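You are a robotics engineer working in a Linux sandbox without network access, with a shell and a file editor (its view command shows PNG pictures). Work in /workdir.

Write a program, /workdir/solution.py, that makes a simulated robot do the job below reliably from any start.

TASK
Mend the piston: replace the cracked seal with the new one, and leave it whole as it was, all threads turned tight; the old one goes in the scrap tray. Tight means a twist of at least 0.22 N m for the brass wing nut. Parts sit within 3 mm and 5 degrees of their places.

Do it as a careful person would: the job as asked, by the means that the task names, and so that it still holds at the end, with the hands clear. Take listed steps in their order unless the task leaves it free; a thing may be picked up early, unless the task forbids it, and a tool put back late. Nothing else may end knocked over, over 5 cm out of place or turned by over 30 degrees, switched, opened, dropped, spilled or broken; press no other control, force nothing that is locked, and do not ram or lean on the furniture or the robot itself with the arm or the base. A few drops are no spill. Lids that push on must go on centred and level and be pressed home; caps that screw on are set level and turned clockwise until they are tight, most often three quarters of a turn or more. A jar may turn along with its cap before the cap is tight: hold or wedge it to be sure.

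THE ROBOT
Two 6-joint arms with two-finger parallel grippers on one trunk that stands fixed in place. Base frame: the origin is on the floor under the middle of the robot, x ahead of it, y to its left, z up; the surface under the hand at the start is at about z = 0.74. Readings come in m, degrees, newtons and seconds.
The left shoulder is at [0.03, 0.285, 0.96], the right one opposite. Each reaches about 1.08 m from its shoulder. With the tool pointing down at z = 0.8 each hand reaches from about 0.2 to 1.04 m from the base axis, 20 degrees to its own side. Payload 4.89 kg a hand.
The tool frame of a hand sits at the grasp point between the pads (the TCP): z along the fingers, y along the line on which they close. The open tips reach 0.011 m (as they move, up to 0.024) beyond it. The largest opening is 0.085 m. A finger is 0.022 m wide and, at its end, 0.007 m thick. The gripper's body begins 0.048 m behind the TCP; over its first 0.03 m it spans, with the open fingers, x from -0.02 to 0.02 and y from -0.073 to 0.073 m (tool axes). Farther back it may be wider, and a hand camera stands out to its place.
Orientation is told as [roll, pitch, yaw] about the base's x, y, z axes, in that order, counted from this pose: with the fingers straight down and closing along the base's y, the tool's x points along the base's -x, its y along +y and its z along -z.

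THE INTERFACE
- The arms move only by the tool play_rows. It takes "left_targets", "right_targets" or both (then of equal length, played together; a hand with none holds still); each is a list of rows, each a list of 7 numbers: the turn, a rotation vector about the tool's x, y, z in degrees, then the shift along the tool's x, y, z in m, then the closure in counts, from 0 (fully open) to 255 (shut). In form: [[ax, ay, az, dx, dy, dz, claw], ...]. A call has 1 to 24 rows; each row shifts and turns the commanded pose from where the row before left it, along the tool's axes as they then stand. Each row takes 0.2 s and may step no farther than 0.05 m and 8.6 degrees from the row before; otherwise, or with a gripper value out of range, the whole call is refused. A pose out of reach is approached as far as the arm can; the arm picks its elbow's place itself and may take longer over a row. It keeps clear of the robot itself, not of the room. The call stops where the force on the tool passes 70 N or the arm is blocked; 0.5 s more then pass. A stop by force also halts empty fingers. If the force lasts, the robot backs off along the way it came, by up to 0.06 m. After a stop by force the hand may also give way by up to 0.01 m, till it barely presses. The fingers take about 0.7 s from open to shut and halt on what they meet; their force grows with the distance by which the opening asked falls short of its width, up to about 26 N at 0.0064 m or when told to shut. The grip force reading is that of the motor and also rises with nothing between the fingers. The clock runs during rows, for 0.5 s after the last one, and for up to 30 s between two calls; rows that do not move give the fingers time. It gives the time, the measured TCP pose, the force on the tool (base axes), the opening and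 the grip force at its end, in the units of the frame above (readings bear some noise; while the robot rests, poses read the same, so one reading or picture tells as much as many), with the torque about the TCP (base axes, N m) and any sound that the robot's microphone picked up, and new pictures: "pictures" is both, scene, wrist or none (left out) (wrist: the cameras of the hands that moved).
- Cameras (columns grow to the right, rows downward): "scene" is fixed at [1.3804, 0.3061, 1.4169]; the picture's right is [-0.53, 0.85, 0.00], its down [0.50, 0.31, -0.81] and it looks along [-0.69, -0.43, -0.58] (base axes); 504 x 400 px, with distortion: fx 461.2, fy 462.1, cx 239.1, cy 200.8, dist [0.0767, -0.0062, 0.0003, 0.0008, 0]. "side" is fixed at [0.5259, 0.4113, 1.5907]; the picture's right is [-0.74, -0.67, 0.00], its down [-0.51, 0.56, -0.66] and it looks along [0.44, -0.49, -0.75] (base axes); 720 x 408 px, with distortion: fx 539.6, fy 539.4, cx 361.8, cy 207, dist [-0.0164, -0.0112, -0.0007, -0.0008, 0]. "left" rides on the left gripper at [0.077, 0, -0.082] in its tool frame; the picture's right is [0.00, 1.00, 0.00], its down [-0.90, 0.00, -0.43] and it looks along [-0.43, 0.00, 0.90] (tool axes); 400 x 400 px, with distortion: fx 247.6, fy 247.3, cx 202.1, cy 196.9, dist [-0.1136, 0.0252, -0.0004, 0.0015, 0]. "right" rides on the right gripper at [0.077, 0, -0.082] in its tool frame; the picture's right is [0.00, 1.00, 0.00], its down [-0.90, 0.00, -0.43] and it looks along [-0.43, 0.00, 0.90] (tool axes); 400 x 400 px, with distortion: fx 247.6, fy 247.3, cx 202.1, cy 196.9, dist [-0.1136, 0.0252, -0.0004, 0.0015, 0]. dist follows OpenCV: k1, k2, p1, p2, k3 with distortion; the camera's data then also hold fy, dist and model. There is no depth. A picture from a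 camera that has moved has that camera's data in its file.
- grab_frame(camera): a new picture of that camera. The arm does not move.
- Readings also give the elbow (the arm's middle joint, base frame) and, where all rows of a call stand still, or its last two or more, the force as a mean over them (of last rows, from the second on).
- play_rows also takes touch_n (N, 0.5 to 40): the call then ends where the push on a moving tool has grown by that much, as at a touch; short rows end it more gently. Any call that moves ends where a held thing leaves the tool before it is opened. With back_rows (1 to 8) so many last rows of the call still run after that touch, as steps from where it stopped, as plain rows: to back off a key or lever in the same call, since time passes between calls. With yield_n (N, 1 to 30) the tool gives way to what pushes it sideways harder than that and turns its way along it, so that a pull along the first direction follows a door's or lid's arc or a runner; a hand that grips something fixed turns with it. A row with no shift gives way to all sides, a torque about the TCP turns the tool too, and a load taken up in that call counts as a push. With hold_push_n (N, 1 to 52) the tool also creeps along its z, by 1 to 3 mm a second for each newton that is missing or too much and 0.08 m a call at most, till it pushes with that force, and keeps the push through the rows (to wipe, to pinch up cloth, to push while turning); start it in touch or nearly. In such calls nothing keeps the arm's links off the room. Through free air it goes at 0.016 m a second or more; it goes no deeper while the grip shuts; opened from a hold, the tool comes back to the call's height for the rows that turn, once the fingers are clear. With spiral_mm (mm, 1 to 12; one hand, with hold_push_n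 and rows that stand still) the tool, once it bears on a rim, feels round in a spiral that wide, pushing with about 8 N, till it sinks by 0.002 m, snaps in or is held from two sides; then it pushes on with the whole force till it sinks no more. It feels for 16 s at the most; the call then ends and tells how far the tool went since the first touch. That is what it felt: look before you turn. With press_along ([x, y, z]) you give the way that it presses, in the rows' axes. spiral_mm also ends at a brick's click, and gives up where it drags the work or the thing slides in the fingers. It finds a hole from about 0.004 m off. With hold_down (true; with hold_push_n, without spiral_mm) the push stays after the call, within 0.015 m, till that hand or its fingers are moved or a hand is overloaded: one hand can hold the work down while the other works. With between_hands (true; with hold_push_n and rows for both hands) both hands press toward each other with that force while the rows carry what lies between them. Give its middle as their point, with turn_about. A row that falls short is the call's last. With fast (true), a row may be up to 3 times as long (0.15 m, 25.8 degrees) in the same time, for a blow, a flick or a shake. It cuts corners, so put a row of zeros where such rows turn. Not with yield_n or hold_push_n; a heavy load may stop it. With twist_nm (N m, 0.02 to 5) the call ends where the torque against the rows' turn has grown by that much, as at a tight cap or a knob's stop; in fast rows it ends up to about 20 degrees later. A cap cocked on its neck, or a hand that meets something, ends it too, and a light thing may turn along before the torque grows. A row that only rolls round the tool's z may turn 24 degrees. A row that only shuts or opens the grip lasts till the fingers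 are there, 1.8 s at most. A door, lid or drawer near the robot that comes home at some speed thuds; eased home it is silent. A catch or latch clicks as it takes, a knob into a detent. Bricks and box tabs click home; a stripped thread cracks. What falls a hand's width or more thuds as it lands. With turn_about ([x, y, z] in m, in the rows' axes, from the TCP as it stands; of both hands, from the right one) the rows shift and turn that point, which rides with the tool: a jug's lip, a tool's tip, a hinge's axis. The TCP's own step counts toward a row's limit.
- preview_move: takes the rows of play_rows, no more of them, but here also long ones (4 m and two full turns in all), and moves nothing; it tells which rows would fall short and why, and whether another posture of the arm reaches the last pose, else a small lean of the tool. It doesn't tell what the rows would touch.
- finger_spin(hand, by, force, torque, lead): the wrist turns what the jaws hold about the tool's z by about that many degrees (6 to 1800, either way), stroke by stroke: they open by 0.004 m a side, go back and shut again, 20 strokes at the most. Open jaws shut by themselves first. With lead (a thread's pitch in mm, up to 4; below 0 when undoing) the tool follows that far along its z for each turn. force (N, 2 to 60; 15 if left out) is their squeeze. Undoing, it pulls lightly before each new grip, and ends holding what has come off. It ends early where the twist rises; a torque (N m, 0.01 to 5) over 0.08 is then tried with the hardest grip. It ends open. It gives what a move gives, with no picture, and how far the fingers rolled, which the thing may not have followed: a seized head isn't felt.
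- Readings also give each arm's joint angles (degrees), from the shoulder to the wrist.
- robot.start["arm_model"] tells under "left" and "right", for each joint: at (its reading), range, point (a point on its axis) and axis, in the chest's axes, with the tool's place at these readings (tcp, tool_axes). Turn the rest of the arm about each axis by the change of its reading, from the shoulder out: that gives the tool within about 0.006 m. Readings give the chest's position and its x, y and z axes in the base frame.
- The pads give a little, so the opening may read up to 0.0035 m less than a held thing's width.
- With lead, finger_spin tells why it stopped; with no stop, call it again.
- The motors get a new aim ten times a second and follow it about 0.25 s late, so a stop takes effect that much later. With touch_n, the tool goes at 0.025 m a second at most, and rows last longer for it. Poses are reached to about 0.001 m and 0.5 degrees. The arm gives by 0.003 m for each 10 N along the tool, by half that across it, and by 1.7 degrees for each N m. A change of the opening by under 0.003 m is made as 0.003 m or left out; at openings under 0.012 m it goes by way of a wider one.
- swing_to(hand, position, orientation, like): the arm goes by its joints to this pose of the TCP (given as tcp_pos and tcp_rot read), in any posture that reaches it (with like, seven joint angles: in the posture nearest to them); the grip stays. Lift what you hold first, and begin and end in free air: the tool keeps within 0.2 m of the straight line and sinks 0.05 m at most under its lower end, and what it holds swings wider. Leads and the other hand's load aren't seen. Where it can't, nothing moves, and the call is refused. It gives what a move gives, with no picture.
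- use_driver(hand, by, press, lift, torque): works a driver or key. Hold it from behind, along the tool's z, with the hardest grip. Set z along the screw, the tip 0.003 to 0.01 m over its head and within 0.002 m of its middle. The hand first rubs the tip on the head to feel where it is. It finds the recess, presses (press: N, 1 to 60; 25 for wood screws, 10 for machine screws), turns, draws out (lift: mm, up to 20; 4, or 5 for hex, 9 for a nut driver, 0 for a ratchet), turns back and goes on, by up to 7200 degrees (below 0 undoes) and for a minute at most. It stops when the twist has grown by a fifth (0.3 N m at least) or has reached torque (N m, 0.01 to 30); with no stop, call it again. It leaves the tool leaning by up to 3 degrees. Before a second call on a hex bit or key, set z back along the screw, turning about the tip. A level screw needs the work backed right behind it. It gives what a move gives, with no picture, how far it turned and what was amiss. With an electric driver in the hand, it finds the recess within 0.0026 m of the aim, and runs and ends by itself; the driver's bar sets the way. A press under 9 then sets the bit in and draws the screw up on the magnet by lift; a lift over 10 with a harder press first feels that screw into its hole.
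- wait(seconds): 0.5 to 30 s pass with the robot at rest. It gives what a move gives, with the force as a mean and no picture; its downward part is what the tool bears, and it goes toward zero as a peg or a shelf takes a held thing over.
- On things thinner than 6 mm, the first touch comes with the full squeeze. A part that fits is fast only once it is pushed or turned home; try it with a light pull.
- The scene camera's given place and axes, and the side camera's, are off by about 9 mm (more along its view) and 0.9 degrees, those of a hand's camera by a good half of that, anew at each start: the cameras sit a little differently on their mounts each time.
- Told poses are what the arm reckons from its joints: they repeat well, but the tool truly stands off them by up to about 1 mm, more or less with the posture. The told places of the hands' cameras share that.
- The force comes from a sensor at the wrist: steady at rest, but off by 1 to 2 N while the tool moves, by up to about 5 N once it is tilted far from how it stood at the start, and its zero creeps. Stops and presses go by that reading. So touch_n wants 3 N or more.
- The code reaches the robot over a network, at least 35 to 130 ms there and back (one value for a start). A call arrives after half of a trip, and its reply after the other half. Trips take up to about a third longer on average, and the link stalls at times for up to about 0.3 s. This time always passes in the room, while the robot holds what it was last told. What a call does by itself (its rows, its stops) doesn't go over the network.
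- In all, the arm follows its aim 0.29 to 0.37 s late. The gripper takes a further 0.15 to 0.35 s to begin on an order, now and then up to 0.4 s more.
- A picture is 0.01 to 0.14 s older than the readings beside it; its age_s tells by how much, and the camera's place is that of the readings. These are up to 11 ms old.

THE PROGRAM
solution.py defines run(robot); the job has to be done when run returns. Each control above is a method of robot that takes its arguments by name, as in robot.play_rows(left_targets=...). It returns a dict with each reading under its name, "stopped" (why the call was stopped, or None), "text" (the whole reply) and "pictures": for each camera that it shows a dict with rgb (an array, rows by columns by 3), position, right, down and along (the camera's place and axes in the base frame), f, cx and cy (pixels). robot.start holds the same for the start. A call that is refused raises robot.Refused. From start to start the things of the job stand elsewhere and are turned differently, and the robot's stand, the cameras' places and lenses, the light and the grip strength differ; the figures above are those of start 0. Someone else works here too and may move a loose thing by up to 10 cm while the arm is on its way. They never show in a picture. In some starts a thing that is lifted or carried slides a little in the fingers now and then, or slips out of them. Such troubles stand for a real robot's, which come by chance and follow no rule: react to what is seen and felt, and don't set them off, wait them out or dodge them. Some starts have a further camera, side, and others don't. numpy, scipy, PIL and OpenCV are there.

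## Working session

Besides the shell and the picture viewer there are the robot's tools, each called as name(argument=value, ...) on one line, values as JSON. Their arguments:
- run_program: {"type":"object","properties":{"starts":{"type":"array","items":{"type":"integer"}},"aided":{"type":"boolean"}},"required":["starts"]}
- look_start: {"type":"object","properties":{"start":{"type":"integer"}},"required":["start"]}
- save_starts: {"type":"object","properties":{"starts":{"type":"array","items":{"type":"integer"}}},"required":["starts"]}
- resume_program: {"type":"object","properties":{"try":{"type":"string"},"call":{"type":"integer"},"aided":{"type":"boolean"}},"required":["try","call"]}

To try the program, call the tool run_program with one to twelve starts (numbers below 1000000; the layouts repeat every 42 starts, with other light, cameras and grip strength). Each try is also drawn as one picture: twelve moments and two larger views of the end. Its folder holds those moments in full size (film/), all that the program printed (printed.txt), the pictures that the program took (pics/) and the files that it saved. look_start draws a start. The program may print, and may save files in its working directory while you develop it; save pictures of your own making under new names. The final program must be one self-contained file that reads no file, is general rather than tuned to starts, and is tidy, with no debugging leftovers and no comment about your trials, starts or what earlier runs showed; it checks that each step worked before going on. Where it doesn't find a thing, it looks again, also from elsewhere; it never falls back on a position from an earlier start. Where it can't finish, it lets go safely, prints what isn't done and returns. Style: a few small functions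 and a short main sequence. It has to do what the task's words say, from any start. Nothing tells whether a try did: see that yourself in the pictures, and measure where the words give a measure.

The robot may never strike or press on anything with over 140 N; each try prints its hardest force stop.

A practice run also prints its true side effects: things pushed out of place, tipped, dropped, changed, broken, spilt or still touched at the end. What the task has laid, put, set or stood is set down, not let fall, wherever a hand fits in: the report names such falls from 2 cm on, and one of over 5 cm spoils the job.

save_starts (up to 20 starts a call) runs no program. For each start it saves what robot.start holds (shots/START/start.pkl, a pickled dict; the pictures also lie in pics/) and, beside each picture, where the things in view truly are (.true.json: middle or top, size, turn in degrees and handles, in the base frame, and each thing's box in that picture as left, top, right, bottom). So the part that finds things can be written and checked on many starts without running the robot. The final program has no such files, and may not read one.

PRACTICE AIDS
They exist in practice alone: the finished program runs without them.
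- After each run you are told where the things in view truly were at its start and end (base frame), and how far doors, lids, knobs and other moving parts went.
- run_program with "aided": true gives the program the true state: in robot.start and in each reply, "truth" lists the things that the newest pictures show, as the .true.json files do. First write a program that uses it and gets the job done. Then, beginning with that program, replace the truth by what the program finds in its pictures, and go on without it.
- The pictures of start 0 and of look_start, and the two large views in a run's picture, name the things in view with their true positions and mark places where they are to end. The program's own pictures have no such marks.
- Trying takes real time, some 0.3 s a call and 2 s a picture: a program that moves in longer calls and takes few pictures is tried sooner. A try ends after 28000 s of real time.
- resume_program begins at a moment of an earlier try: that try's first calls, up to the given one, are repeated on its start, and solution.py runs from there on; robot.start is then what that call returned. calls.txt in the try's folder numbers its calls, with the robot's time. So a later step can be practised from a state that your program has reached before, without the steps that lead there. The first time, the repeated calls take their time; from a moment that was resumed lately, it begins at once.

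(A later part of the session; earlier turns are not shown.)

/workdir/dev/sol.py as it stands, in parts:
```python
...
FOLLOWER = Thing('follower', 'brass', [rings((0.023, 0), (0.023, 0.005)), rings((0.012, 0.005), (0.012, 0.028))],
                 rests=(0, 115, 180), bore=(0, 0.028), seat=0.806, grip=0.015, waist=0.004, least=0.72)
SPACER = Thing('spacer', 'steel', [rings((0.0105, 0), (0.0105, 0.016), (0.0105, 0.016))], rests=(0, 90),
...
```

```bash
cd /workdir && sed -n 760,1100p dev/sol.py; cat dev/wrap.py; cat dev/e13.py; cat dev/ev.sh
```

```text
            if hand.descend(tool[2, 3] - 0.01) < tool[2, 3] + GAP + 0.003 or len(blocked) > 1:
                bench.places[part] = hand.load
                hand.let_go()
                return True
            blocked.append(xy)
    return False


def put_aside(bench, hand=None, shunned=()):
    """Set the held part down where the main hand, or the one given, can pick it up again."""
    if not set_down(bench, bench.free_spots(hand or bench.main, shunned)):
        raise Failure(f'there is no room to set the {bench.hand.held.name} down')


def pick_up(bench, part, grasp, tilt):
    """Look at a loose part from just above this grip, correct the grip and lift the part; returns the grip made."""
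    hand, before = bench.hand, bench.places[part]
    hand.opening = FULLY_OPEN
    bench.travel(raised(grasp.tool, 0.075))
    if not bench.spot(part, [hand.look()]) or np.linalg.norm(bench.places[part][:3, 3] - before[:3, 3]) > 0.015:
        return None
    grasp = choose_grasp(bench, part, bench.places[part], tilt)
    if grasp is None or not take(bench, part, bench.places[part], grasp):
        return None
    del bench.places[part]
    hand.rise()
    return grasp


def fetch(bench, part, tilt=0):
    """Pick a loose part up squarely at that tilt of the tool. It may first have to be stood up or moved."""
    hand, shunned = bench.hand, []
    for _ in range(2 * TRIES):
        if part not in bench.places and not bench.search(part):
            raise Failure(f'the {part.name} is not to be seen')
        grasp = choose_grasp(bench, part, bench.places[part], tilt)
        if grasp is None and bench.hand is not hand:
            raise Failure(f'neither hand has room to grip the {part.name}')
        if grasp is None:
            use(bench, bench.idle)
        elif grasp := pick_up(bench, part, grasp, tilt):
            if bench.hand is hand and grasp.exact and abs(upright_tilt(hand.grip) - tilt) < 3:
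                return
            if grasp.exact:
                shunned.append(grasp.tool[:2, 3])
            put_aside(bench, hand, shunned)
            use(bench, hand)
    raise Failure(f'the {part.name} does not let itself be picked up')


# ----------------------------------------------------------------------------------------- the nut

def wing_yaw(views, position):
    return max(range(-90, 90, 2), key=lambda yaw: likeness(NUT, pose(position, yaw), views))


def turn_to(bench, yaw, step=22.5, pitch=PITCH, **options):
    """Turn the hand about the stud to a yaw, following the thread; returns the angle turned."""
    hand = bench.hand
    axis, start = pose((*bench.stud - hand.aim[:2, 3], 0)) @ hand.aim, hand.yaw
    angles = np.linspace(0, start - yaw, 1 + max(int(np.ceil(abs(yaw - start) / step - 0.01)), 1))[1:]
    hand.play([axis @ pose((0, 0, angle * pitch / 360), angle) @ np.linalg.inv(axis) @ hand.aim for angle in angles],
              **options)
    return abs(hand.yaw - start)


def grip_nut(bench, height, yaw):
    """Come from above and grip the hub of the nut on the stud, with the pads along its wings."""
    frame = pose((*bench.stud, height), yaw)
    tool, width = grasp_pose(NUT, frame, yaw, 0)
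    if not take(bench, NUT, frame, Grasp(tool, width, NUT_CLEARANCE)):
        raise Failure('the wing nut is not where it should be')


def turn_back(bench, angle):
    """Open the fingers wide enough to pass the wings and turn the hand by that angle."""
    hand = bench.hand
    height, yaw = hand.aim[2, 3], hand.yaw
    hand.open(NUT_CLEARANCE)
    bench.travel(tool_pose((*bench.stud, height), yaw))
    turn_to(bench, yaw + angle, pitch=0)


def regrip(bench, angle):
    hand, frame = bench.hand, bench.hand.load
    turn_back(bench, angle)
    hand.shut()
    if not 0.016 < hand.width < 0.023:
        raise Failure('the wing nut is not where it should be')
    hand.hold(NUT, frame)


def threaded(hand):
    """Pull lightly on the held nut; returns whether the thread holds it down."""
    aim, height = hand.aim, hand.tool[2, 3]
    hand.play([raised(aim, height - aim[2, 3] + 0.005)] * 3)
    holds = hand.tool[2, 3] < height + 0.0025
    if holds:
        hand.play([aim])
    return holds


def unscrew(bench):
    hand = bench.hand
    heading = hand.heading(tool_pose((*bench.stud, 0), 0))
    height, wings = NUT.seat, bench.wings
    if bench.thread:
        height = THREAD_Z
        wings = wing_yaw(bench.view_of(bench.stud, 0.18, 90) + bench.view_of(bench.stud, 0.18), (*bench.stud, height))
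    grip_nut(bench, height, heading + wrap(wings - heading, 180))
    for _ in range(MOST_STROKES):
        bench.thread += turn_to(bench, heading + 90)
        if not threaded(hand):
            return hand.rise()
        regrip(bench, -180)
    raise Failure('the wing nut does not come off')


def pull_tight(bench, end):
    """Push the nut on by its wings, since its hub slides in the pads; returns the angle turned until it was tight."""
    hand, turned = bench.hand, 0
    hand.open(WING_GAP)
    while hand.twist < TIGHT:
        if turned > bench.thread + 360:
            raise Failure('the wing nut does not come tight')
        if hand.yaw < end - 30:
            turn_back(bench, 190)
            hand.open(WING_GAP)
        turned += turn_to(bench, hand.yaw - 3)
        hand.pause()
    return turned


def tighten(bench):
    """Turn the held nut down its thread until it is tight; returns False if the thread does not take it."""
    hand = bench.hand
    end = hand.heading(tool_pose((*bench.stud, 0), 0)) - 90
    hand.play([raised(hand.aim, -0.001)])
    turned = turn_to(bench, end, step=7.5, twist_nm=SNUG)
    if not threaded(hand):
        return False
    for _ in range(MOST_STROKES):
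        if hand.yaw < end + 10:
            regrip(bench, 180)
        turned += turn_to(bench, end, step=7.5, twist_nm=SNUG)
        if hand.stopped or hand.twist > SNUG:
            break
    if turned + pull_tight(bench, end) < bench.thread - 400:
        raise Failure('the wing nut jams above its seat')
    hand.open(NUT_CLEARANCE)
    hand.rise()
    return True


# ----------------------------------------------------------------------------------------- the job

def lift_off(bench, part, tilt=0):
    """Lift the topmost part off the stud."""
    use(bench, bench.main)
    if part is NUT:
        return unscrew(bench)
    frame = pose((*bench.stud, part.seat))
    grasp = choose_grasp(bench, part, frame, tilt, ignore=PISTON)
    if grasp is None or not take(bench, part, frame, grasp):
        raise Failure(f'the {part.name} cannot be gripped on the piston')
    bench.hand.rise()


def remove(bench, part, hand=None):
    """Take a part off the piston and leave it on the table, for the main hand or the one given."""
    for _ in range(TRIES):
        try:
            lift_off(bench, part)
            return put_aside(bench, hand)
        except Slipped:
            if bench.search(part):
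                return
    raise Failure(f'the {part.name} keeps slipping')


def tray_spots(bench):
    """Places for a seal on the tray's floor, from its middle outward."""
    offsets = sorted(grid((-0.027, -0.012, 0), (0.027, 0.012, 0), 0.014), key=np.linalg.norm)
    return [tuple(xy) for xy in moved(bench.places[TRAY], offsets)[:, :2]]


def tray_tilt(bench, seal):
    """The tilt of the tool at which the working hand has room to lay the seal in the tray, or None."""
    if not bench.search(TRAY):
        raise Failure('the scrap tray is not to be seen')
    obstacles, middle = bench.obstacles(but=seal), bench.places[TRAY][:2, 3]
    choices = sorted(product(TILTS, tray_spots(bench)), key=lambda c: abs(c[0]) + 1000 * np.linalg.norm(c[1] - middle))
    for (margin, gap), (tilt, xy), yaw in product(((0.007, 0), (0.004, 0), (0.004, GAP)), choices, YAWS):
        tool, width = grasp_pose(seal, pose((*xy, bench.surface(xy) + gap)), yaw, tilt)
        if bench.hand.fits(tool, [width + LETTING_GO], margin, obstacles):
            return tilt
    return None


def in_tray(bench, seal):
    views = bench.view_of(bench.places[seal][:2, 3], 0.2)
    return (all(bench.spot(thing, views) or bench.search(thing) for thing in (seal, TRAY))
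            and bench.within(TRAY, bench.places[seal][:2, 3]))


def scrap(bench, seal):
    """Take the seal off the piston and lay it in the tray, by way of the other hand if need be."""
    for _ in range(TRIES):
        tilt = tray_tilt(bench, seal)
        if tilt is None:
            if seal not in bench.places:
                remove(bench, seal, bench.idle)
            use(bench, bench.idle)
            continue
        try:
            (fetch if seal in bench.places else lift_off)(bench, seal, tilt)
            if not set_down(bench, tray_spots(bench)):
                put_aside(bench)
            elif in_tray(bench, seal):
                return
        except Slipped:
            bench.search(seal)
    raise Failure(f'the {seal.name} does not stay in the tray')


def slide_on(bench):
    """Lower the held part over the stud and make it fast; returns whether that worked."""
    hand, part = bench.hand, bench.hand.held
    heading = hand.heading(tool_pose((*bench.stud, 0), 0))
    yaw = heading + 45 + wrap(bench.wings + TIGHTENING - heading - 45, 180) if part is NUT else 0
    bench.travel(tool_pose((*bench.stud, STUD_Z + 0.008), yaw) @ pose(-hand.grip[:3, 3]))
    if abs(hand.width - hand.held_width) > 0.002:
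        return False
    home = (THREAD_Z if part is NUT else part.seat) + hand.grip[2, 3]
    if hand.descend(home - 0.004) > home + (0.0005 if part is NUT else 0.004):
        hand.play([hand.aim] * 3, hold_push_n=5, spiral_mm=5)
        hand.descend(home - 0.004)
    if part is NUT:
        return tighten(bench)
    if hand.load[2, 3] > STUD_Z - 0.01:
        return False
    hand.let_go()
    return True


def seated(bench, part):
    """Press on a part's upper rim with the fingertips; returns whether it is there and home."""
    use(bench, bench.main)
    hand, rim = bench.hand, part.points[-1]
    hand.opening = max(2 * np.hypot(*rim[:2]) - 0.009, 0.016)
    height = part.seat + rim[2] + finger_reach(hand.opening)
    bench.travel(tool_pose((*bench.stud, CARRY_Z), 0))
    reached = hand.descend(height - 0.006, touch=8)
    hand.rise()
    return abs(reached - height) < 0.003


def refit(bench, part):
    """Bring a loose part onto the piston."""
    for _ in range(TRIES):
        try:
            use(bench, bench.main)
            fetch(bench, part)
            if not slide_on(bench):
                bench.hand.rise()
                put_aside(bench)
            elif part is NUT or seated(bench, part):
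                return
        except Slipped:
            if bench.search(part):
                continue
            if part is NUT:
                remove(bench, part)
            elif seated(bench, part):
                return
    raise Failure(f'the {part.name} does not go on')


def clear_away(bench):
    """Leave nothing in the hand and draw it back."""
    hand = bench.hand
    if hand.held and np.linalg.norm(hand.load[:3, 3] - (*bench.stud, THREAD_Z - 0.005)) > 0.01:
        put_aside(bench)
    hand.open(NUT_CLEARANCE)
    bench.travel(hand.parked)


def run(robot):
    bench = Bench(robot)
    steps = [(remove, NUT), (remove, SPACER), (remove, FOLLOWER), (scrap, OLD_SEAL),
             (refit, NEW_SEAL), (refit, FOLLOWER), (refit, SPACER), (refit, NUT)]
    try:
        survey(bench)
        while steps:
            step, part = steps[0]
            step(bench, part)
            steps.pop(0)
        print('The piston is mended.')
    except (Failure, robot.Refused) as error:
        print(f'Stopped: {error}. Not done:', ', '.join(f'{step.__name__} the {part.name}' for step, part in steps))
    try:
        clear_away(bench)
    except (Failure, Slipped, robot.Refused) as error:
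        print(f'The hand could not be drawn back: {error}')


# ======== development logging ========
import pickle as _pk, traceback as _tb
_LOG = open('log.txt', 'w'); _S = dict(t=0, truth=[], n=0, depth=0, calls=0)
_NAMES = {'new seal': 'new seal', 'cracked seal': 'cracked seal', 'follower': 'brass follower', 'spacer': 'steel spacer', 'wing nut': 'brass wing nut', 'scrap tray': 'scrap', 'leaflet': 'piston leaflet'}
def _log(*a): print('%6.1f c%d' % (_S['t'], _S['calls']), '  ' * _S['depth'], *a, file=_LOG, flush=True)
def _f(a, n=1): return '[' + ' '.join('%.*f' % (n, x) for x in np.ravel(a)) + ']'
class _Robot:
    def __init__(s, robot): s.r = robot; s.start = robot.start; s.Refused = robot.Refused
    def play_rows(s, **kw):
        r = s.r.play_rows(**kw); _S['t'] = r['time_s']; _S['calls'] += 1; _S['reply'] = r
        _S['extra'] = [l for l in r['text'].split('\n') if l and not l.startswith(('left', 'right', 'chest', 'time_s', 'truth'))]
        return r
    def grab_frame(s, **kw):
        r = s.r.grab_frame(**kw); _S['truth'] = r.get('truth') or []; _S['pic'] = r['pictures'][kw['camera']]; _S['calls'] += 1
        return r
_play = Hand.play
def _logged_play(self, poses, **o):
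    goal = poses[-1] if len(poses) else None
    try: return _play(self, poses, **o)
    finally:
        if goal is not None:
            r = _S['reply']; c = self.coordinates(self.tool)
            _log('play', self.side[0], len(poses), o or '', _f(c[:3] * 1000), _f(c[3:]), 'e', _f((self.tool - goal)[:3, 3] * 1000), 'F', _f(r[self.side + '_ft_force']), 'Mz %.2f w %.1f' % (r[self.side + '_moment'][2], self.width * 1000), 'q4 %.0f' % r[self.side + '_joint angles'][3], ' '.join(_S['extra'])[:330])
Hand.play = _logged_play
_look = Hand.look
def _logged_look(self):
    v = _look(self); _S['n'] += 1
    _pk.dump(dict(pic=_S['pic'], p=self.tool[:3, 3], R=self.tool[:3, :3], w=self.width, truth=_S['truth'], side=self.side, mount=self.mount), open('look%03d.pkl' % _S['n'], 'wb'))
    _log('look', _S['n']); return v
Hand.look = _logged_look
_spot = Bench.spot
def _logged_spot(self, thing, views, leeway=0.0):
    ok = _spot(self, thing, views, leeway); t = [x for x in _S['truth'] if x['name'] == _NAMES[thing.name]]; t = t[0] if t else None
    true = t and (t.get('centre') or t.get('top'))
    if ok:
        fr = self.places[thing]; c = moved(fr, (0, 0, thing.points[:, 2].max() / 2))
        _log('SPOT', thing.name, '%.2f' % likeness(thing, fr, views), _f(c * 1000), 'tilt %.0f yaw %.0f' % (np.degrees(np.arccos(np.clip(fr[2, 2], -1, 1))), np.degrees(np.arctan2(fr[1, 0], fr[0, 0]))), t and ('err ' + _f((c - true) * 1000), t.get('tilt'), t.get('yaw')))
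    elif not leeway: _log('NOT SEEN', thing.name, t and (true, t.get('tilt')))
    return ok
Bench.spot = _logged_spot
def _wrap(name):
    fn = globals()[name]
    def inner(*a, **k):
        _log('>>', name, *[x.name for x in a if isinstance(x, Thing)]); _S['depth'] += 1
        try:
            r = fn(*a, **k)
            if name == 'calibrate_hand': _log('CAL', _f(a[0].stud * 1000), 'mount', _f(a[0].hand.mount[:3, 3] * 1000), [x['centre'] for x in _S['truth'] if 'nut' in x['name']])
            if name == 'survey': _log('WINGS', a[0].wings, 'edge', _f(a[0].edge.reshape(-1, 2).min(0), 2), _f(a[0].edge.reshape(-1, 2).max(0), 2))
            if isinstance(r, (bool, np.bool_)): _log('<<', name, r)
            return r
        except Slipped:
            _log('SLIPPED in', name); raise
        except Failure as e:
            _log('FAILURE in', name, e); raise
        finally: _S['depth'] -= 1
    inner.__name__ = name; globals()[name] = inner
for _n in 'survey calibrate_hand remove scrap refit fetch pick_up take set_down slide_on seated tighten unscrew threaded in_tray clear_away'.split(): _wrap(_n)
_run = run
def run(robot):
    try: _run(_Robot(robot))
    except Exception: _log(_tb.format_exc()); raise


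def run(robot):
    r = _Robot(robot); r.start = dict(robot.start, arm_model={'left': {'point': [[0.06, 0.42, 0.0]]}, 'right': {'point': [[0.06, -0.42, 0.0]]}})
    bench = Bench(r); bench.hand, bench.idle = bench.idle, bench.hand; bench.main = bench.hand
    bench.idle.parked = bench.idle.tool
    bench.hand.parked = tool_pose((0.33, -0.19, 1.13), 0)
    bench.hand.mount = np.array([[0.9999732594945026, -5.6943482346032114e-05, 0.007312800652271415, 0.0004928514570589863], [2.763915413393259e-05, 0.9999919703460005, 0.004007303282838644, -0.0023635562417814314], [-0.007312970122816152, -0.004006994005898801, 0.9999652316290898, -0.0049158337014004955], [0.0, 0.0, 0.0, 1.0]]); bench.hand.opening = 0
    bench.hand.plate = bench.places[PISTON] = pose((0.8306, -0.0598, TABLE_Z))
    bench.places[POST] = pose((*bench.stud, TABLE_Z)); bench.places[LEAFLET] = pose((0.7893, -0.3561, TABLE_Z), 17)
    bench.places[TRAY] = pose((1.01, -0.04, TABLE_Z)); bench.places[NUT] = pose((0.7706, -0.1803, TABLE_Z))
    bench.places[SPACER] = pose((0.68, -0.09, TABLE_Z)); bench.places[OLD_SEAL] = pose((1.009, -0.039, TABLE_Z + 0.004))
    bench.edge = cv2.convexHull((bench.stud + grid((-0.35, -0.3), (0.3, 0.2))).astype(np.float32))
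    print(bench.search(FOLLOWER), [t.name for t in bench.places])
    refit(bench, FOLLOWER); refit(bench, SPACER); fetch(bench, NUT); print('done')
#!/bin/bash
# events and final twists of a run number
for d in runs/$1_start*; do
  echo "== $d twists: $(awk '/>> tighten/{q=1} /<< tighten/{q=0} q' $d/log.txt | grep 'play . 2 ' | tail -9 | sed 's/.*Mz \([-0-9.]*\) w \([0-9.]*\).*/\1/' | tr '\n' ' ')"
  grep "SLIPPED\|take False\|slide_on False\|seated False\|NOT SEEN\|in_tray False\|set_down False\|FAILURE\|Traceback\|spiral\|sound\|tighten False\|blocked\|leant" $d/log.txt | grep -v "SLIPPED in fetch" | awk '!(/leant/ && n++)' | cut -c1-${2:-150}
done
```

```bash
cd /workdir && diff dev/sol_v6.py dev/sol.py; cat dev/feas4.py; ls runs | tail -30
```

```text
950,951c950,952
<     obstacles = bench.obstacles(but=seal)
<     for (margin, gap), tilt, xy, yaw in product(((0.007, 0), (0.004, 0), (0.004, GAP)), TILTS, tray_spots(bench), YAWS):
---
>     obstacles, middle = bench.obstacles(but=seal), bench.places[TRAY][:2, 3]
>     choices = sorted(product(TILTS, tray_spots(bench)), key=lambda c: abs(c[0]) + 1000 * np.linalg.norm(c[1] - middle))
>     for (margin, gap), (tilt, xy), yaw in product(((0.007, 0), (0.004, 0), (0.004, GAP)), choices, YAWS):
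from feas3 import *
np.set_printoptions(suppress=True,linewidth=200)
for s in (list(map(int,sys.argv[1:])) or range(42)):
    b,c,L=setup(s,'left'); t0=time.time(); out=[s,'' if L else 'noleaf']
    def travel(goal,name=''):
        h=b.hand; ps=b.route(goal); ob=b.obstacles()
        bad=[(h.arm(p) is None) for p in ps if p[2,3]>0.914 and p[0,3]>0.46 and not h.clear(p,[h.width,h.opening],0.003,ob)]
        if bad: out.append('!%s:%d/%d(reach %d)'%(name,len(bad),len(ps),sum(bad)))
        h.aim=h.tool=goal
    def d(t): x=b.hand.coordinates(t); return '(%.2f %.2f y%d t%d)'%(x[0]-c[0],x[1]-c[1],round(x[3]),round(x[4]))
    b.travel=lambda g: travel(g,'view'); Hand.look=lambda self: None
    b.search=lambda t: b.view_of(b.places[t][:2,3],0.2)
    b.idle.aim=b.idle.parked
    b.hand.aim=tool_pose((0.76,0,1.07),0)
    def cal():
        for turn,tilt in ((90,0),(0,0),(-90,0),(-90,-20)): assert b.view_of(c,0.18,turn,tilt)
    def swap(): travel(b.hand.parked,'park'); b.hand,b.idle=b.idle,b.hand; out.append('SWAP'); cal()
    cal()
    if not b.hand.reaches(c): swap()
    h=b.hand
    def grab(g,p,fr):
        h=b.hand; h.opening=g.opening; travel(raised(g.tool,0.05),'take '+p.name); h.tool=g.tool; h.width=g.width; h.opening=0; h.hold(p,fr); h.aim=lifted(g.tool)
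    def off(p,tilt=0):
        fr=pose((*c,p.seat)); g=choose_grasp(b,p,fr,tilt,ignore=PISTON); grab(g,p,fr); return g
    def aside(p,fh):
        h=b.hand; sp=b.free_spots(fh,()); xy,t=next(release_poses(b,sp)); travel(raised(t,0.035),'aside '+p.name); b.places[p]=t@h.grip; h.aim=lifted(t); out.append(d(t).replace(' y0 t0',''))
    for p in (NUT,SPACER,FOLLOWER): off(p); aside(p,h)
    w=tray_tilt(b,OLD_SEAL)
    if w is None:
        off(OLD_SEAL); aside(OLD_SEAL,b.idle); swap(); w=tray_tilt(b,OLD_SEAL); g=choose_grasp(b,OLD_SEAL,b.places[OLD_SEAL],w); grab(g,OLD_SEAL,b.places.pop(OLD_SEAL))
    else: g=off(OLD_SEAL,w)
    x=next(release_poses(b,tray_spots(b)),None); travel(raised(x[1],0.035),'tray'); b.hand.aim=lifted(x[1]); b.view_of(np.array(x[0]),0.2); out+=['grip',d(g.tool)[-9:],'tray',d(x[1])]
    if b.hand is not h: swap()
    for p in (NEW_SEAL,FOLLOWER,SPACER,NUT):
        g=choose_grasp(b,p,b.places[p])
        if g is None: swap(); g=choose_grasp(b,p,b.places[p]); grab(g,p,b.places.pop(p)); aside(p,h); swap(); g=choose_grasp(b,p,b.places[p])
        x=h.coordinates(g.tool)
        if abs(x[3])+abs(x[4])>1: out+=['%s y%d t%d o%d'%(p.name,round(x[3]),round(x[4]),g.opening*1000)]
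        grab(g,p,b.places.pop(p)); travel(tool_pose((*c,0.9),0),'stud')
    travel(h.parked,'park')
    print(*out,'%.1fs'%(time.time()-t0),flush=True)
019_start5
019_start63
019_start65
019_start66
019_start9
020_start101
020_start112
020_start116
020_start117
020_start22
020_start63
020_start66
020_start67
020_start87
020_start89
020_start94
020_start96
021_start117
021_start126
021_start127
021_start128
021_start130
021_start132
021_start133
021_start134
021_start135
021_start137
021_start139
021_start140
022_start117
```

```bash
cd /workdir && sed -i 's/waist=0.004, least=0.72)/waist=0.004, least=0.62)/' dev/sol.py && grep -n "least=0.62" dev/sol.py && cat dev/sol.py dev/wrap.py dev/e13.py > solution.py
```

```text
141:                 rests=(0, 115, 180), bore=(0, 0.028), seat=0.806, grip=0.015, waist=0.004, least=0.62)
```

resume_program(try="020_start117", call=167, aided=true)

```text
start 117: the program crashed; ended at 495 s after 81 calls; force stops 0; side effects: none; picture: runs/023_start117/film.png
truly, at the start (base frame, m): new seal middle [0.718, 0.021, 0.749], turned 165.0 degrees; brass follower middle [0.83, -0.06, 0.82], turned 180.0 degrees; steel spacer middle [0.83, -0.06, 0.842], turned 180.0 degrees; brass wing nut middle [0.83, -0.06, 0.862], turned 180.0 degrees; cracked seal middle [0.83, -0.06, 0.811], turned 180.0 degrees; scrap top [1.01, -0.04, 0.744], turned 180.0 degrees; piston leaflet middle [0.79, -0.357, 0.873], turned -163.0 degrees
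truly, at the end (base frame, m): new seal middle [0.83, -0.06, 0.811], turned 165.0 degrees; brass follower middle [0.768, -0.181, 0.757], turned -178.0 degrees; steel spacer middle [0.679, -0.089, 0.748], turned -178.0 degrees; brass wing nut middle [0.745, -0.18, 0.752], turned -71.0 degrees; cracked seal middle [1.009, -0.039, 0.753], turned 90.0 degrees; scrap top [1.01, -0.04, 0.744], turned 180.0 degrees; piston leaflet middle [0.79, -0.357, 0.873], turned -163.0 degrees; scrap tray middle [1.01, -0.04, 0.754], turned 180.0 degrees
True ['piston', 'post', 'leaflet', 'scrap tray', 'wing nut', 'spacer', 'cracked seal', 'follower']
Traceback (most recent call last):
  File "solution.py", line 1141, in run
    refit(bench, FOLLOWER); refit(bench, SPACER); fetch(bench, NUT); print('done')
    ~~~~~^^^^^^^^^^^^^^^^^
  File "solution.py", line 1111, in inner
    r = fn(*a, **k)
  File "solution.py", line 1022, in refit
    fetch(bench, part)
    ~~~~~^^^^^^^^^^^^^
  File "solution.py", line 1111, in inner
    r = fn(*a, **k)
  File "solution.py", line 807, in fetch
    raise Failure(f'the {part.name} does not let itself be picked up')
<run_path>.Failure: the follower does not let itself be picked up
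```

```bash
cd /workdir && cut -c1-220 runs/023_start117/log.txt | head -90
```

```text
 323.1 c1  play r 6  [750.7 -59.7 1029.6] [0.0 -0.1] e [0.1 0.1 -0.4] F [-0.1 0.0 0.0] Mz 0.01 w 85.3 q4 52 
 323.1 c2  look 1
 323.1 c2  NOT SEEN follower ([0.768, -0.181, 0.757], 118)
 323.1 c2  SPOT follower 0.65 [758.0 -171.7 754.0] tilt 180 yaw 0 ('err [-10.0 9.3 -3.0]', 118, -178.0)
 325.8 c3  play r 7  [758.2 -171.7 899.7] [-0.0 -0.1] e [0.2 0.0 -0.3] F [0.1 -0.6 0.5] Mz 0.00 w 85.3 q4 74 
 325.8 c4  look 2
 325.8 c4  NOT SEEN follower ([0.768, -0.181, 0.757], 118)
 330.2 c5  play r 17  [910.8 -159.1 1012.3] [-90.0 20.1] e [0.2 -0.1 -0.2] F [1.3 1.3 -1.2] Mz 0.12 w 85.3 q4 16 
 330.2 c6  look 3
 330.2 c6  SPOT follower 0.74 [760.7 -173.7 757.0] tilt 115 yaw -110 ('err [-7.3 7.3 0.0]', 118, -178.0)
 330.2 c6  >> refit follower
 330.2 c6    >> fetch follower
 330.2 c6      >> pick_up follower
 335.0 c7        play r 18  [765.1 -175.0 848.8] [-20.3 -20.0] e [0.3 0.2 -0.4] F [-1.8 -0.9 0.3] Mz 0.07 w 85.3 q4 89 
 335.0 c8        look 4
 335.0 c8        SPOT follower 0.65 [759.8 -174.0 757.0] tilt 115 yaw 108 ('err [-8.2 7.0 0.0]', 118, -178.0)
 335.0 c8      >> pick_up follower
 339.5 c9        play r 17  [757.8 -174.9 848.3] [18.1 30.1] e [0.1 -0.3 0.1] F [0.7 -1.4 0.5] Mz -0.07 w 85.3 q4 36 
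 339.5 c10        look 5
 339.5 c10        NOT SEEN follower ([0.768, -0.181, 0.757], 118)
 342.5 c11      play r 10  [750.7 -59.9 1030.3] [0.0 0.1] e [0.1 -0.1 0.3] F [-0.4 -0.7 -0.3] Mz -0.01 w 85.3 q4 51 
 342.5 c12      look 6
 342.5 c12      NOT SEEN follower ([0.768, -0.181, 0.757], 118)
 342.5 c12      SPOT follower 0.65 [758.0 -172.4 754.0] tilt 180 yaw 0 ('err [-10.0 8.6 -3.0]', 118, -178.0)
 345.2 c13      play r 7  [758.7 -172.7 899.8] [0.0 0.1] e [0.7 -0.3 -0.2] F [-0.5 -0.4 0.1] Mz 0.03 w 85.3 q4 73 
 345.2 c14      look 7
 345.2 c14      NOT SEEN follower ([0.768, -0.181, 0.757], 118)
 349.7 c15      play r 17  [911.1 -159.0 1012.3] [-90.0 19.9] e [0.5 -0.0 -0.2] F [1.1 1.3 -0.8] Mz 0.08 w 85.3 q4 16 
 349.7 c16      look 8
 349.7 c16      SPOT follower 0.74 [761.5 -173.2 757.0] tilt 115 yaw -111 ('err [-6.5 7.8 0.0]', 118, -178.0)
 349.7 c16      >> pick_up follower
 354.5 c17        play r 18  [765.8 -175.1 848.8] [-21.1 -19.9] e [0.2 -0.3 -0.4] F [-1.5 -1.2 0.5] Mz 0.06 w 85.3 q4 89 
 354.5 c18        look 9
 354.5 c18        SPOT follower 0.70 [758.2 -182.3 757.0] tilt 115 yaw 22 ('err [-9.8 -1.3 0.0]', 118, -178.0)
 354.5 c18      >> pick_up follower
 362.0 c20        play r 27  [754.0 -171.6 849.6] [112.2 10.0] e [0.2 0.1 -0.2] F [-0.7 -1.4 0.7] Mz 0.04 w 85.3 q4 78 
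 362.0 c21        look 10
 362.0 c21        NOT SEEN follower ([0.768, -0.181, 0.757], 118)
 367.2 c22      play r 20  [751.3 -59.9 1029.8] [0.1 0.0] e [0.7 -0.1 -0.2] F [-0.4 -0.6 -0.1] Mz 0.02 w 85.3 q4 51 
 367.2 c23      look 11
 367.2 c23      NOT SEEN follower ([0.768, -0.181, 0.757], 118)
 367.2 c23      SPOT follower 0.68 [770.2 -180.9 754.0] tilt 0 yaw 0 ('err [2.2 0.1 -3.0]', 118, -178.0)
 369.8 c24      play r 7  [770.2 -181.6 900.1] [0.2 0.1] e [-0.0 -0.7 0.1] F [0.2 -0.5 0.4] Mz 0.01 w 85.3 q4 72 
 369.8 c25      look 12
 369.8 c25      NOT SEEN follower ([0.768, -0.181, 0.757], 118)
 374.3 c26      play r 17  [910.8 -158.8 1012.3] [-90.3 20.1] e [0.2 0.2 -0.2] F [1.2 1.4 -1.0] Mz 0.08 w 85.3 q4 17 
 374.3 c27      look 13
 374.3 c27      SPOT follower 0.74 [761.3 -173.3 757.0] tilt 115 yaw -113 ('err [-6.7 7.7 0.0]', 118, -178.0)
 374.3 c27      >> pick_up follower
 379.1 c28        play r 18  [765.3 -175.7 848.9] [-22.8 -19.8] e [-0.0 -0.8 -0.3] F [-1.9 -1.3 0.7] Mz 0.08 w 85.3 q4 89 
 379.1 c29        look 14
 379.1 c29        SPOT follower 0.70 [758.0 -182.6 757.0] tilt 115 yaw 21 ('err [-10.0 -1.6 0.0]', 118, -178.0)
 379.1 c29      >> pick_up follower
 387.5 c31        play r 31  [751.7 -166.1 846.2] [111.1 40.2] e [0.2 -0.1 -0.6] F [-3.0 -3.7 1.8] Mz 0.37 w 85.3 q4 76 
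 387.5 c32        look 15
 387.5 c32        NOT SEEN follower ([0.768, -0.181, 0.757], 118)
 393.4 c33      play r 24  [750.6 -60.4 1029.9] [0.1 0.1] e [0.0 -0.6 -0.1] F [-0.1 -0.6 -0.4] Mz 0.02 w 85.3 q4 51 
 393.4 c34      look 16
 393.4 c34      NOT SEEN follower ([0.768, -0.181, 0.757], 118)
 393.4 c34      SPOT follower 0.65 [758.1 -172.5 754.0] tilt 180 yaw 0 ('err [-9.9 8.5 -3.0]', 118, -178.0)
 396.0 c35      play r 7  [758.3 -172.8 900.4] [0.1 0.1] e [0.2 -0.3 0.4] F [-0.4 -1.1 0.2] Mz 0.02 w 85.3 q4 73 
 396.0 c36      look 17
 396.0 c36      SPOT follower 0.66 [759.7 -174.6 757.0] tilt 115 yaw 131 ('err [-8.3 6.4 0.0]', 118, -178.0)
 396.0 c36      >> pick_up follower
 402.1 c37        play r 24  [754.8 -179.6 849.6] [-138.5 -9.9] e [0.1 -0.6 -0.2] F [0.3 -1.2 0.6] Mz -0.01 w 85.3 q4 68 
 402.1 c38        look 18
 402.1 c38        SPOT follower 0.73 [761.0 -175.5 757.0] tilt 115 yaw -101 ('err [-7.0 5.5 0.0]', 118, -178.0)
 402.1 c38      >> pick_up follower
 408.2 c39        play r 24  [765.3 -176.4 848.9] [-10.6 -19.7] e [0.0 -0.1 -0.3] F [-1.3 -1.0 0.4] Mz 0.07 w 85.3 q4 91 
 408.2 c40        look 19
 408.2 c40        SPOT follower 0.68 [759.0 -174.3 757.0] tilt 115 yaw 109 ('err [-9.0 6.7 0.0]', 118, -178.0)
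 408.2 c40      >> pick_up follower
 412.5 c41        play r 16  [756.7 -175.3 848.0] [18.9 30.1] e [-0.2 -0.2 -0.2] F [0.7 -1.5 0.8] Mz -0.10 w 85.3 q4 36 
 412.5 c42        look 20
 412.5 c42        NOT SEEN follower ([0.768, -0.181, 0.757], 118)
 415.5 c43      play r 10  [751.3 -60.1 1029.7] [0.2 0.2] e [0.7 -0.3 -0.3] F [0.1 -0.6 0.1] Mz 0.01 w 85.3 q4 51 
 415.5 c44      look 21
 415.5 c44      NOT SEEN follower ([0.768, -0.181, 0.757], 118)
 415.5 c44      SPOT follower 0.68 [770.3 -180.3 754.0] tilt 0 yaw 0 ('err [2.3 0.7 -3.0]', 118, -178.0)
 418.2 c45      play r 7  [770.4 -180.8 899.9] [0.2 0.2] e [0.1 -0.5 -0.1] F [0.3 -0.6 -0.1] Mz 0.02 w 85.3 q4 71 
 418.2 c46      look 22
 418.2 c46      NOT SEEN follower ([0.768, -0.181, 0.757], 118)
 422.6 c47      play r 17  [911.1 -159.2 1012.1] [-90.0 19.8] e [0.5 -0.2 -0.4] F [1.1 1.2 -1.2] Mz 0.07 w 85.3 q4 16 
 422.6 c48      look 23
 422.6 c48      SPOT follower 0.74 [760.8 -173.6 757.0] tilt 115 yaw -110 ('err [-7.2 7.4 0.0]', 118, -178.0)
 422.6 c48      >> pick_up follower
 427.3 c49        play r 18  [765.1 -175.6 849.2] [-20.2 -20.0] e [0.2 -0.5 0.0] F [-1.8 -1.4 0.5] Mz 0.09 w 85.3 q4 89 
 427.3 c50        look 24
 427.3 c50        SPOT follower 0.70 [758.2 -182.8 757.0] tilt 115 yaw 22 ('err [-9.8 -1.8 0.0]', 118, -178.0)
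 427.3 c50      >> pick_up follower
```

View /workdir/runs/023_start117/film.png

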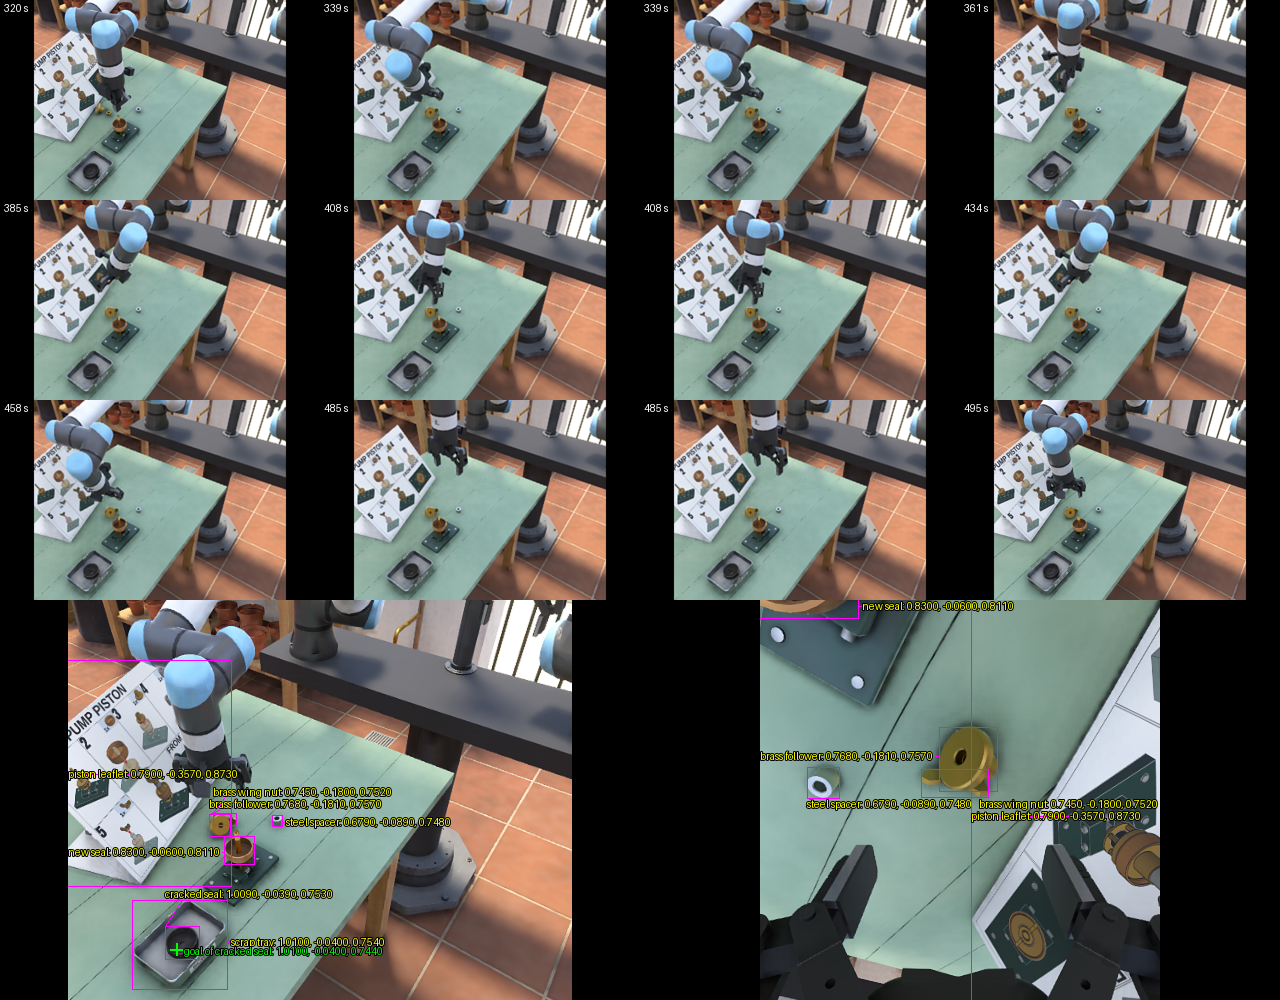

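```bash
cd /workdir && grep -n "SLIPPED" runs/020_start117/log.txt | head -3; awk '/>> remove wing nut/{q=1} q' runs/020_start117/log.txt | grep -A8 ">> set_down" | grep play | cut -c1-120 | head -20; n=$(grep -n "SLIPPED" runs/020_start117/log.txt | head -1 | cut -d: -f1); sed -n "$((n-16)),$((n+6))p" runs/020_start117/log.txt | cut -c1-330
```

```text
245: 321.1 c167      SLIPPED in slide_on
 202.0 c114      play r 20  [770.3 -180.1 800.1] [0.1 0.2] e [0.3 -0.3 -0.7] F [-0.3 -0.4 0.0] Mz 0.02 w 19.5 q4 76 
 204.4 c115      play r 10 {'touch_n': 4} [770.0 -179.9 766.3] [0.1 0.2] e [-0.0 -0.1 10.5] F [-0.1 -0.3 0.0] Mz 0.03 w 
 205.7 c116      play r 1  [770.0 -179.9 766.3] [0.1 0.2] e [-0.0 -0.1 0.0] F [-0.1 -0.4 -0.3] Mz 0.03 w 28.8 q4 77 
 207.9 c117      play r 8  [770.0 -180.0 914.7] [0.1 0.2] e [-0.0 -0.2 -0.3] F [0.1 -0.2 0.2] Mz 0.00 w 28.8 q4 70 
 209.9 c118      play r 6  [830.3 -59.7 909.1] [0.2 0.2] e [-0.3 0.1 -0.7] F [-0.2 -0.3 0.3] Mz 0.00 w 46.8 q4 41 
 219.3 c122      play r 10  [680.4 -89.6 800.3] [0.1 0.1] e [0.0 0.2 -0.4] F [0.2 -0.3 0.0] Mz 0.03 w 20.8 q4 86 
 221.9 c123      play r 11 {'touch_n': 4} [680.3 -89.7 765.3] [0.1 0.2] e [-0.1 0.1 9.6] F [0.1 0.0 0.5] Mz 0.02 w 20.8 
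 223.2 c124      play r 1  [680.3 -89.7 765.3] [0.1 0.2] e [-0.1 0.1 0.0] F [-0.1 -0.3 0.2] Mz 0.01 w 30.0 q4 87 
 225.4 c125      play r 8  [680.7 -89.4 915.3] [0.1 0.1] e [0.3 0.4 0.3] F [-0.2 -0.4 0.0] Mz 0.00 w 30.0 q4 81 
 227.6 c126      play r 7  [830.4 -60.0 894.7] [0.1 0.2] e [-0.2 -0.2 -0.1] F [0.3 -0.4 0.3] Mz 0.02 w 50.0 q4 43 
 237.8 c130      play r 11  [650.5 -179.8 814.3] [0.1 0.2] e [-0.1 -0.0 0.2] F [0.1 -0.5 -1.3] Mz 0.00 w 23.9 q4 99 
 240.2 c131      play r 10 {'touch_n': 4} [650.9 -180.0 778.7] [0.1 0.2] e [0.3 -0.3 9.6] F [0.0 -0.4 -1.5] Mz 0.02 w 23
 241.4 c132      play r 1  [650.8 -180.0 779.0] [0.1 0.2] e [0.2 -0.3 0.3] F [0.0 -0.2 0.0] Mz 0.02 w 33.6 q4 100 
 243.5 c133      play r 7  [650.6 -179.6 915.1] [0.1 0.2] e [0.0 0.1 0.1] F [0.0 -0.7 -0.2] Mz -0.01 w 33.6 q4 94 
 246.5 c134    play r 11  [939.8 -39.2 927.6] [-0.0 -19.8] e [-0.3 -0.0 -0.3] F [-1.4 -0.5 -0.7] Mz 0.02 w 85.3 q4 26 
 264.5 c140      play r 16  [1001.8 -44.2 810.7] [-149.9 29.8] e [0.1 -0.2 0.1] F [-0.5 1.0 -0.4] Mz -0.06 w 53.6 q4 25 
 267.1 c141      play r 11 {'touch_n': 4} [1001.9 -44.3 775.7] [-149.9 29.9] e [0.2 -0.2 10.1] F [-0.5 0.7 0.6] Mz -0.05
 268.1 c142      play r 1  [1001.9 -44.3 775.7] [-149.9 29.8] e [0.2 -0.2 0.0] F [0.1 1.0 -0.5] Mz -0.04 w 62.4 q4 25 
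 270.2 c143      play r 7  [1001.8 -44.3 914.8] [-149.9 29.8] e [0.1 -0.2 -0.2] F [-0.2 0.9 -0.7] Mz -0.07 w 62.4 q4 19 
 278.8 c145      play r 34  [941.8 -39.1 927.4] [0.1 -19.9] e [0.3 0.5 -0.5] F [-0.9 -0.6 0.0] Mz 0.01 w 85.3 q4 25 
 307.5 c159      << seated True
 307.5 c159  >> refit follower
 307.5 c159    >> fetch follower
 307.5 c159      >> pick_up follower
 310.3 c160        play r 10  [651.0 -180.3 852.9] [-0.0 0.0] e [0.2 -0.3 -0.6] F [-0.2 -0.6 0.0] Mz 0.01 w 84.8 q4 97 
 310.3 c161        look 14
 310.3 c161        SPOT follower 0.90 [651.8 -179.7 754.0] tilt 0 yaw 0 ('err [1.8 0.3 0.0]', 0, 180.0)
 310.3 c161        >> take follower
 311.6 c162          play r 2  [651.8 -179.5 827.9] [-0.0 0.0] e [0.0 0.2 -0.9] F [-0.3 -0.2 0.0] Mz 0.02 w 50.8 q4 98 
 314.5 c163          play r 11 {'touch_n': 4} [652.1 -179.6 778.3] [-0.0 0.0] e [0.4 0.1 -0.5] F [-0.2 -0.3 -0.1] Mz 0.02 w 50.8 q4 100 
 315.9 c164          play r 1  [652.1 -179.6 778.3] [0.0 0.0] e [0.4 0.1 -0.5] F [0.0 -0.5 0.3] Mz 0.02 w 23.9 q4 100 
 315.9 c164          << take True
 318.0 c165        play r 7  [651.7 -179.7 914.5] [0.0 0.0] e [-0.0 0.0 -0.5] F [-0.1 -0.6 -1.9] Mz -0.02 w 23.9 q4 94 
 318.0 c165    >> slide_on
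 321.1 c167      play r 2  [830.2 -59.5 912.4] [0.0 0.1] e [0.0 0.2 0.1] F [-0.4 -0.8 0.3] Mz 0.02 w 0.0 q4 41 
 321.1 c167      play r 9  [830.2 -59.5 912.4] [0.0 0.1] e [-0.8 0.3 5.1] F [-0.4 -0.8 0.3] Mz 0.02 w 0.0 q4 41 
 321.1 c167      SLIPPED in slide_on
 323.1 c168    play r 6  [750.8 -59.4 1029.4] [-0.0 -0.1] e [0.2 0.4 -0.6] F [-0.2 -0.2 0.1] Mz 0.01 w 85.3 q4 51 
 323.1 c169    look 15
 323.1 c169    NOT SEEN follower ([0.768, -0.181, 0.757], 118)
 328.9 c170    play r 22  [911.0 -158.5 1012.1] [-90.1 19.8] e [0.4 0.5 -0.4] F [1.1 1.3 -0.7] Mz 0.07 w 85.3 q4 17 
 328.9 c171    look 16
 328.9 c171    NOT SEEN follower ([0.768, -0.181, 0.757], 118)
```

```bash
cd /workdir && for d in runs/01[5-9]_* runs/02[01]_*; do [ -f $d/log.txt ] && grep -B3 -A8 "SLIPPED" $d/log.txt | grep "SLIPPED\|left the tool\|SPOT" | grep -v "in fetch" | cut -c1-130 | head -4 | sed "s|^|$(basename $d) |"; done | head -120
```

```text
016_start61  321.7 c184        SLIPPED in pick_up
016_start61  324.2 c186    SPOT spacer 0.81 [599.5 -118.3 748.0] tilt 0 yaw 0 ('err [0.5 0.7 0.0]', 0, -164.0)
016_start61  327.0 c188        SPOT spacer 0.88 [599.0 -118.4 748.0] tilt 0 yaw 0 ('err [-0.0 0.6 0.0]', 0, -164.0)
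016_start63  191.9 c105      SLIPPED in set_down
016_start65  392.4 c186        SLIPPED in pick_up
016_start65  395.3 c188    SPOT wing nut 0.60 [632.0 -60.2 752.2] tilt 0 yaw 23 ('err [-0.0 0.8 0.2]', 0, -158.0)
016_start65  398.2 c190        SPOT wing nut 0.70 [631.4 -60.1 752.2] tilt 0 yaw 22 ('err [-0.6 0.9 0.2]', 0, -158.0)
020_start116  429.4 c210        SLIPPED in pick_up
020_start116  431.5 c212    SPOT wing nut 0.81 [628.8 -161.9 748.3] tilt 122 yaw -3 ('err [0.8 0.1 0.3]', 121, 177.0)
020_start116  436.4 c214        SPOT wing nut 0.88 [628.2 -162.3 748.3] tilt 122 yaw -2 ('err [0.2 -0.3 0.3]', 121, 177.0)
020_start117  321.1 c167      SLIPPED in slide_on
020_start22  208.0 c115      SLIPPED in set_down
020_start22  376.4 c191        SLIPPED in pick_up
020_start22  378.8 c193    SPOT follower 0.84 [711.0 -18.9 754.0] tilt 0 yaw 0 ('err [1.0 1.1 0.0]', 0, -180.0)
020_start22  381.5 c195        SPOT follower 0.90 [711.1 -19.7 754.0] tilt 0 yaw 0 ('err [1.1 0.3 0.0]', 0, -180.0)
020_start66  223.6 c122      SLIPPED in set_down
020_start66  225.8 c124    SPOT follower 0.84 [722.0 181.3 754.0] tilt 0 yaw 0 ('err [0.0 1.3 0.0]', 0, 152.0)
020_start66  228.6 c126    SPOT scrap tray 0.98 [959.3 9.8 754.0] tilt 0 yaw -0 ('err [-0.7 -0.2 10.0]', None, 180.0)
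020_start66  319.4 c170        SLIPPED in pick_up
020_start67  264.0 c143        SLIPPED in pick_up
020_start67  266.2 c145    SPOT new seal 0.92 [724.0 -62.4 749.0] tilt 0 yaw 0 ('err [0.0 0.6 0.0]', 0, -57.0)
020_start67  269.1 c147        SPOT new seal 0.95 [723.8 -62.7 749.0] tilt 0 yaw 0 ('err [-0.2 0.3 0.0]', 0, -57.0)
020_start67  306.6 c165        SLIPPED in pick_up
020_start89  184.0 c106      SLIPPED in set_down
020_start89  186.2 c108    SPOT wing nut 0.76 [710.6 67.5 750.0] tilt 90 yaw 158 ('err [-0.4 0.5 1.0]', 90, -29.0)
020_start89  340.1 c185        SLIPPED in pick_up
020_start89  349.9 c189    SPOT wing nut 0.70 [709.9 65.7 752.2] tilt 0 yaw 11 ('err [-0.1 -1.3 0.2]', 0, 9.0)
020_start94  280.3 c156        SLIPPED in pick_up
020_start94  282.4 c158    SPOT follower 0.91 [561.5 35.5 754.0] tilt 0 yaw 0 ('err [-0.5 0.5 0.0]', 0, -179.0)
020_start94  285.2 c160        SPOT follower 0.91 [562.7 35.1 754.0] tilt 0 yaw 0 ('err [0.7 0.1 0.0]', 0, -179.0)
021_start117  382.1 c196        SLIPPED in pick_up
021_start117  384.4 c198    SPOT wing nut 0.79 [769.7 -197.7 750.0] tilt 90 yaw -8 ('err [-0.3 1.3 0.0]', 90, 172.0)
021_start117  389.0 c200        SPOT wing nut 0.86 [771.0 -198.8 750.0] tilt 90 yaw -7 ('err [1.0 0.2 0.0]', 90, 172.0)
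021_start117  450.4 c231        SLIPPED in pick_up
021_start127  289.8 c158        SLIPPED in pick_up
021_start127  292.3 c160    SPOT follower 0.91 [626.4 -236.5 754.0] tilt 0 yaw 0 ('err [0.4 -0.5 0.0]', 0, -180.0)
021_start127  295.4 c162        SPOT follower 0.89 [627.3 -235.9 754.0] tilt 0 yaw 0 ('err [1.3 0.1 0.0]', 0, -180.0)
```

```bash
cd /workdir && cat dev/lk.py; cat dev/lk18.py
```

```text
import sys; sys.path[:0]=['.','dev']
from off import *
def lk(run,n,mount=None):
    f=glob.glob(f'runs/{run}/look{n:03d}.pkl')[0][:-4]
    d=pickle.load(open(f+'.pkl','rb'))
    return load(f,d['mount'] if mount is None else mount)
def tl(v):
    L=v.truth['piston leaflet']; return pose((*L['centre'][:2],TABLE_Z),L['yaw']-180)
if __name__=='__main__':
    ims=[]
    for run,mn in (('012_start4',6),('012_start28',None)):
        V=[lk(run,n) for n in range(1,6)]; pl=find(PISTON,V[:1]); m,pl=calibrate(V,pl); L=tl(V[3])
        for v in (V[0],V[3],V[4]):
            ims+=[draw(v,[(LEAFLET,L)]),cv2.cvtColor((v.masks['print']*127+v.masks['steel']*127).astype(np.uint8),cv2.COLOR_GRAY2BGR)]; print(likeness(LEAFLET,L,[v]))
    montage(ims,6,'v/off.png')
from lk import *
ims=[]; FOLLOWER.least=0.1
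for f in sorted(glob.glob('runs/022_start117/look*.pkl'))[:12]:
    n=int(f[-7:-4]); v=lk('022_start117',n)
    v.hide([moved(pose((0.8306,-0.0598,TABLE_Z)),p) for p in PISTON.pieces[1:]+[CROWN]]+[moved(pose((0.7893, -0.3561, TABLE_Z), 17),LEAFLET.points)])
    fr=find(FOLLOWER,[v]); ims.append(draw(v,[(FOLLOWER,fr)],1))
    print(n,fr is not None and ('%.2f'%likeness(FOLLOWER,fr,[v]),np.round(moved(fr,(0,0,0.014))*1000),round(np.degrees(np.arctan2(fr[1,0],fr[0,0])))))
montage(ims,4,'v/off.png')
```

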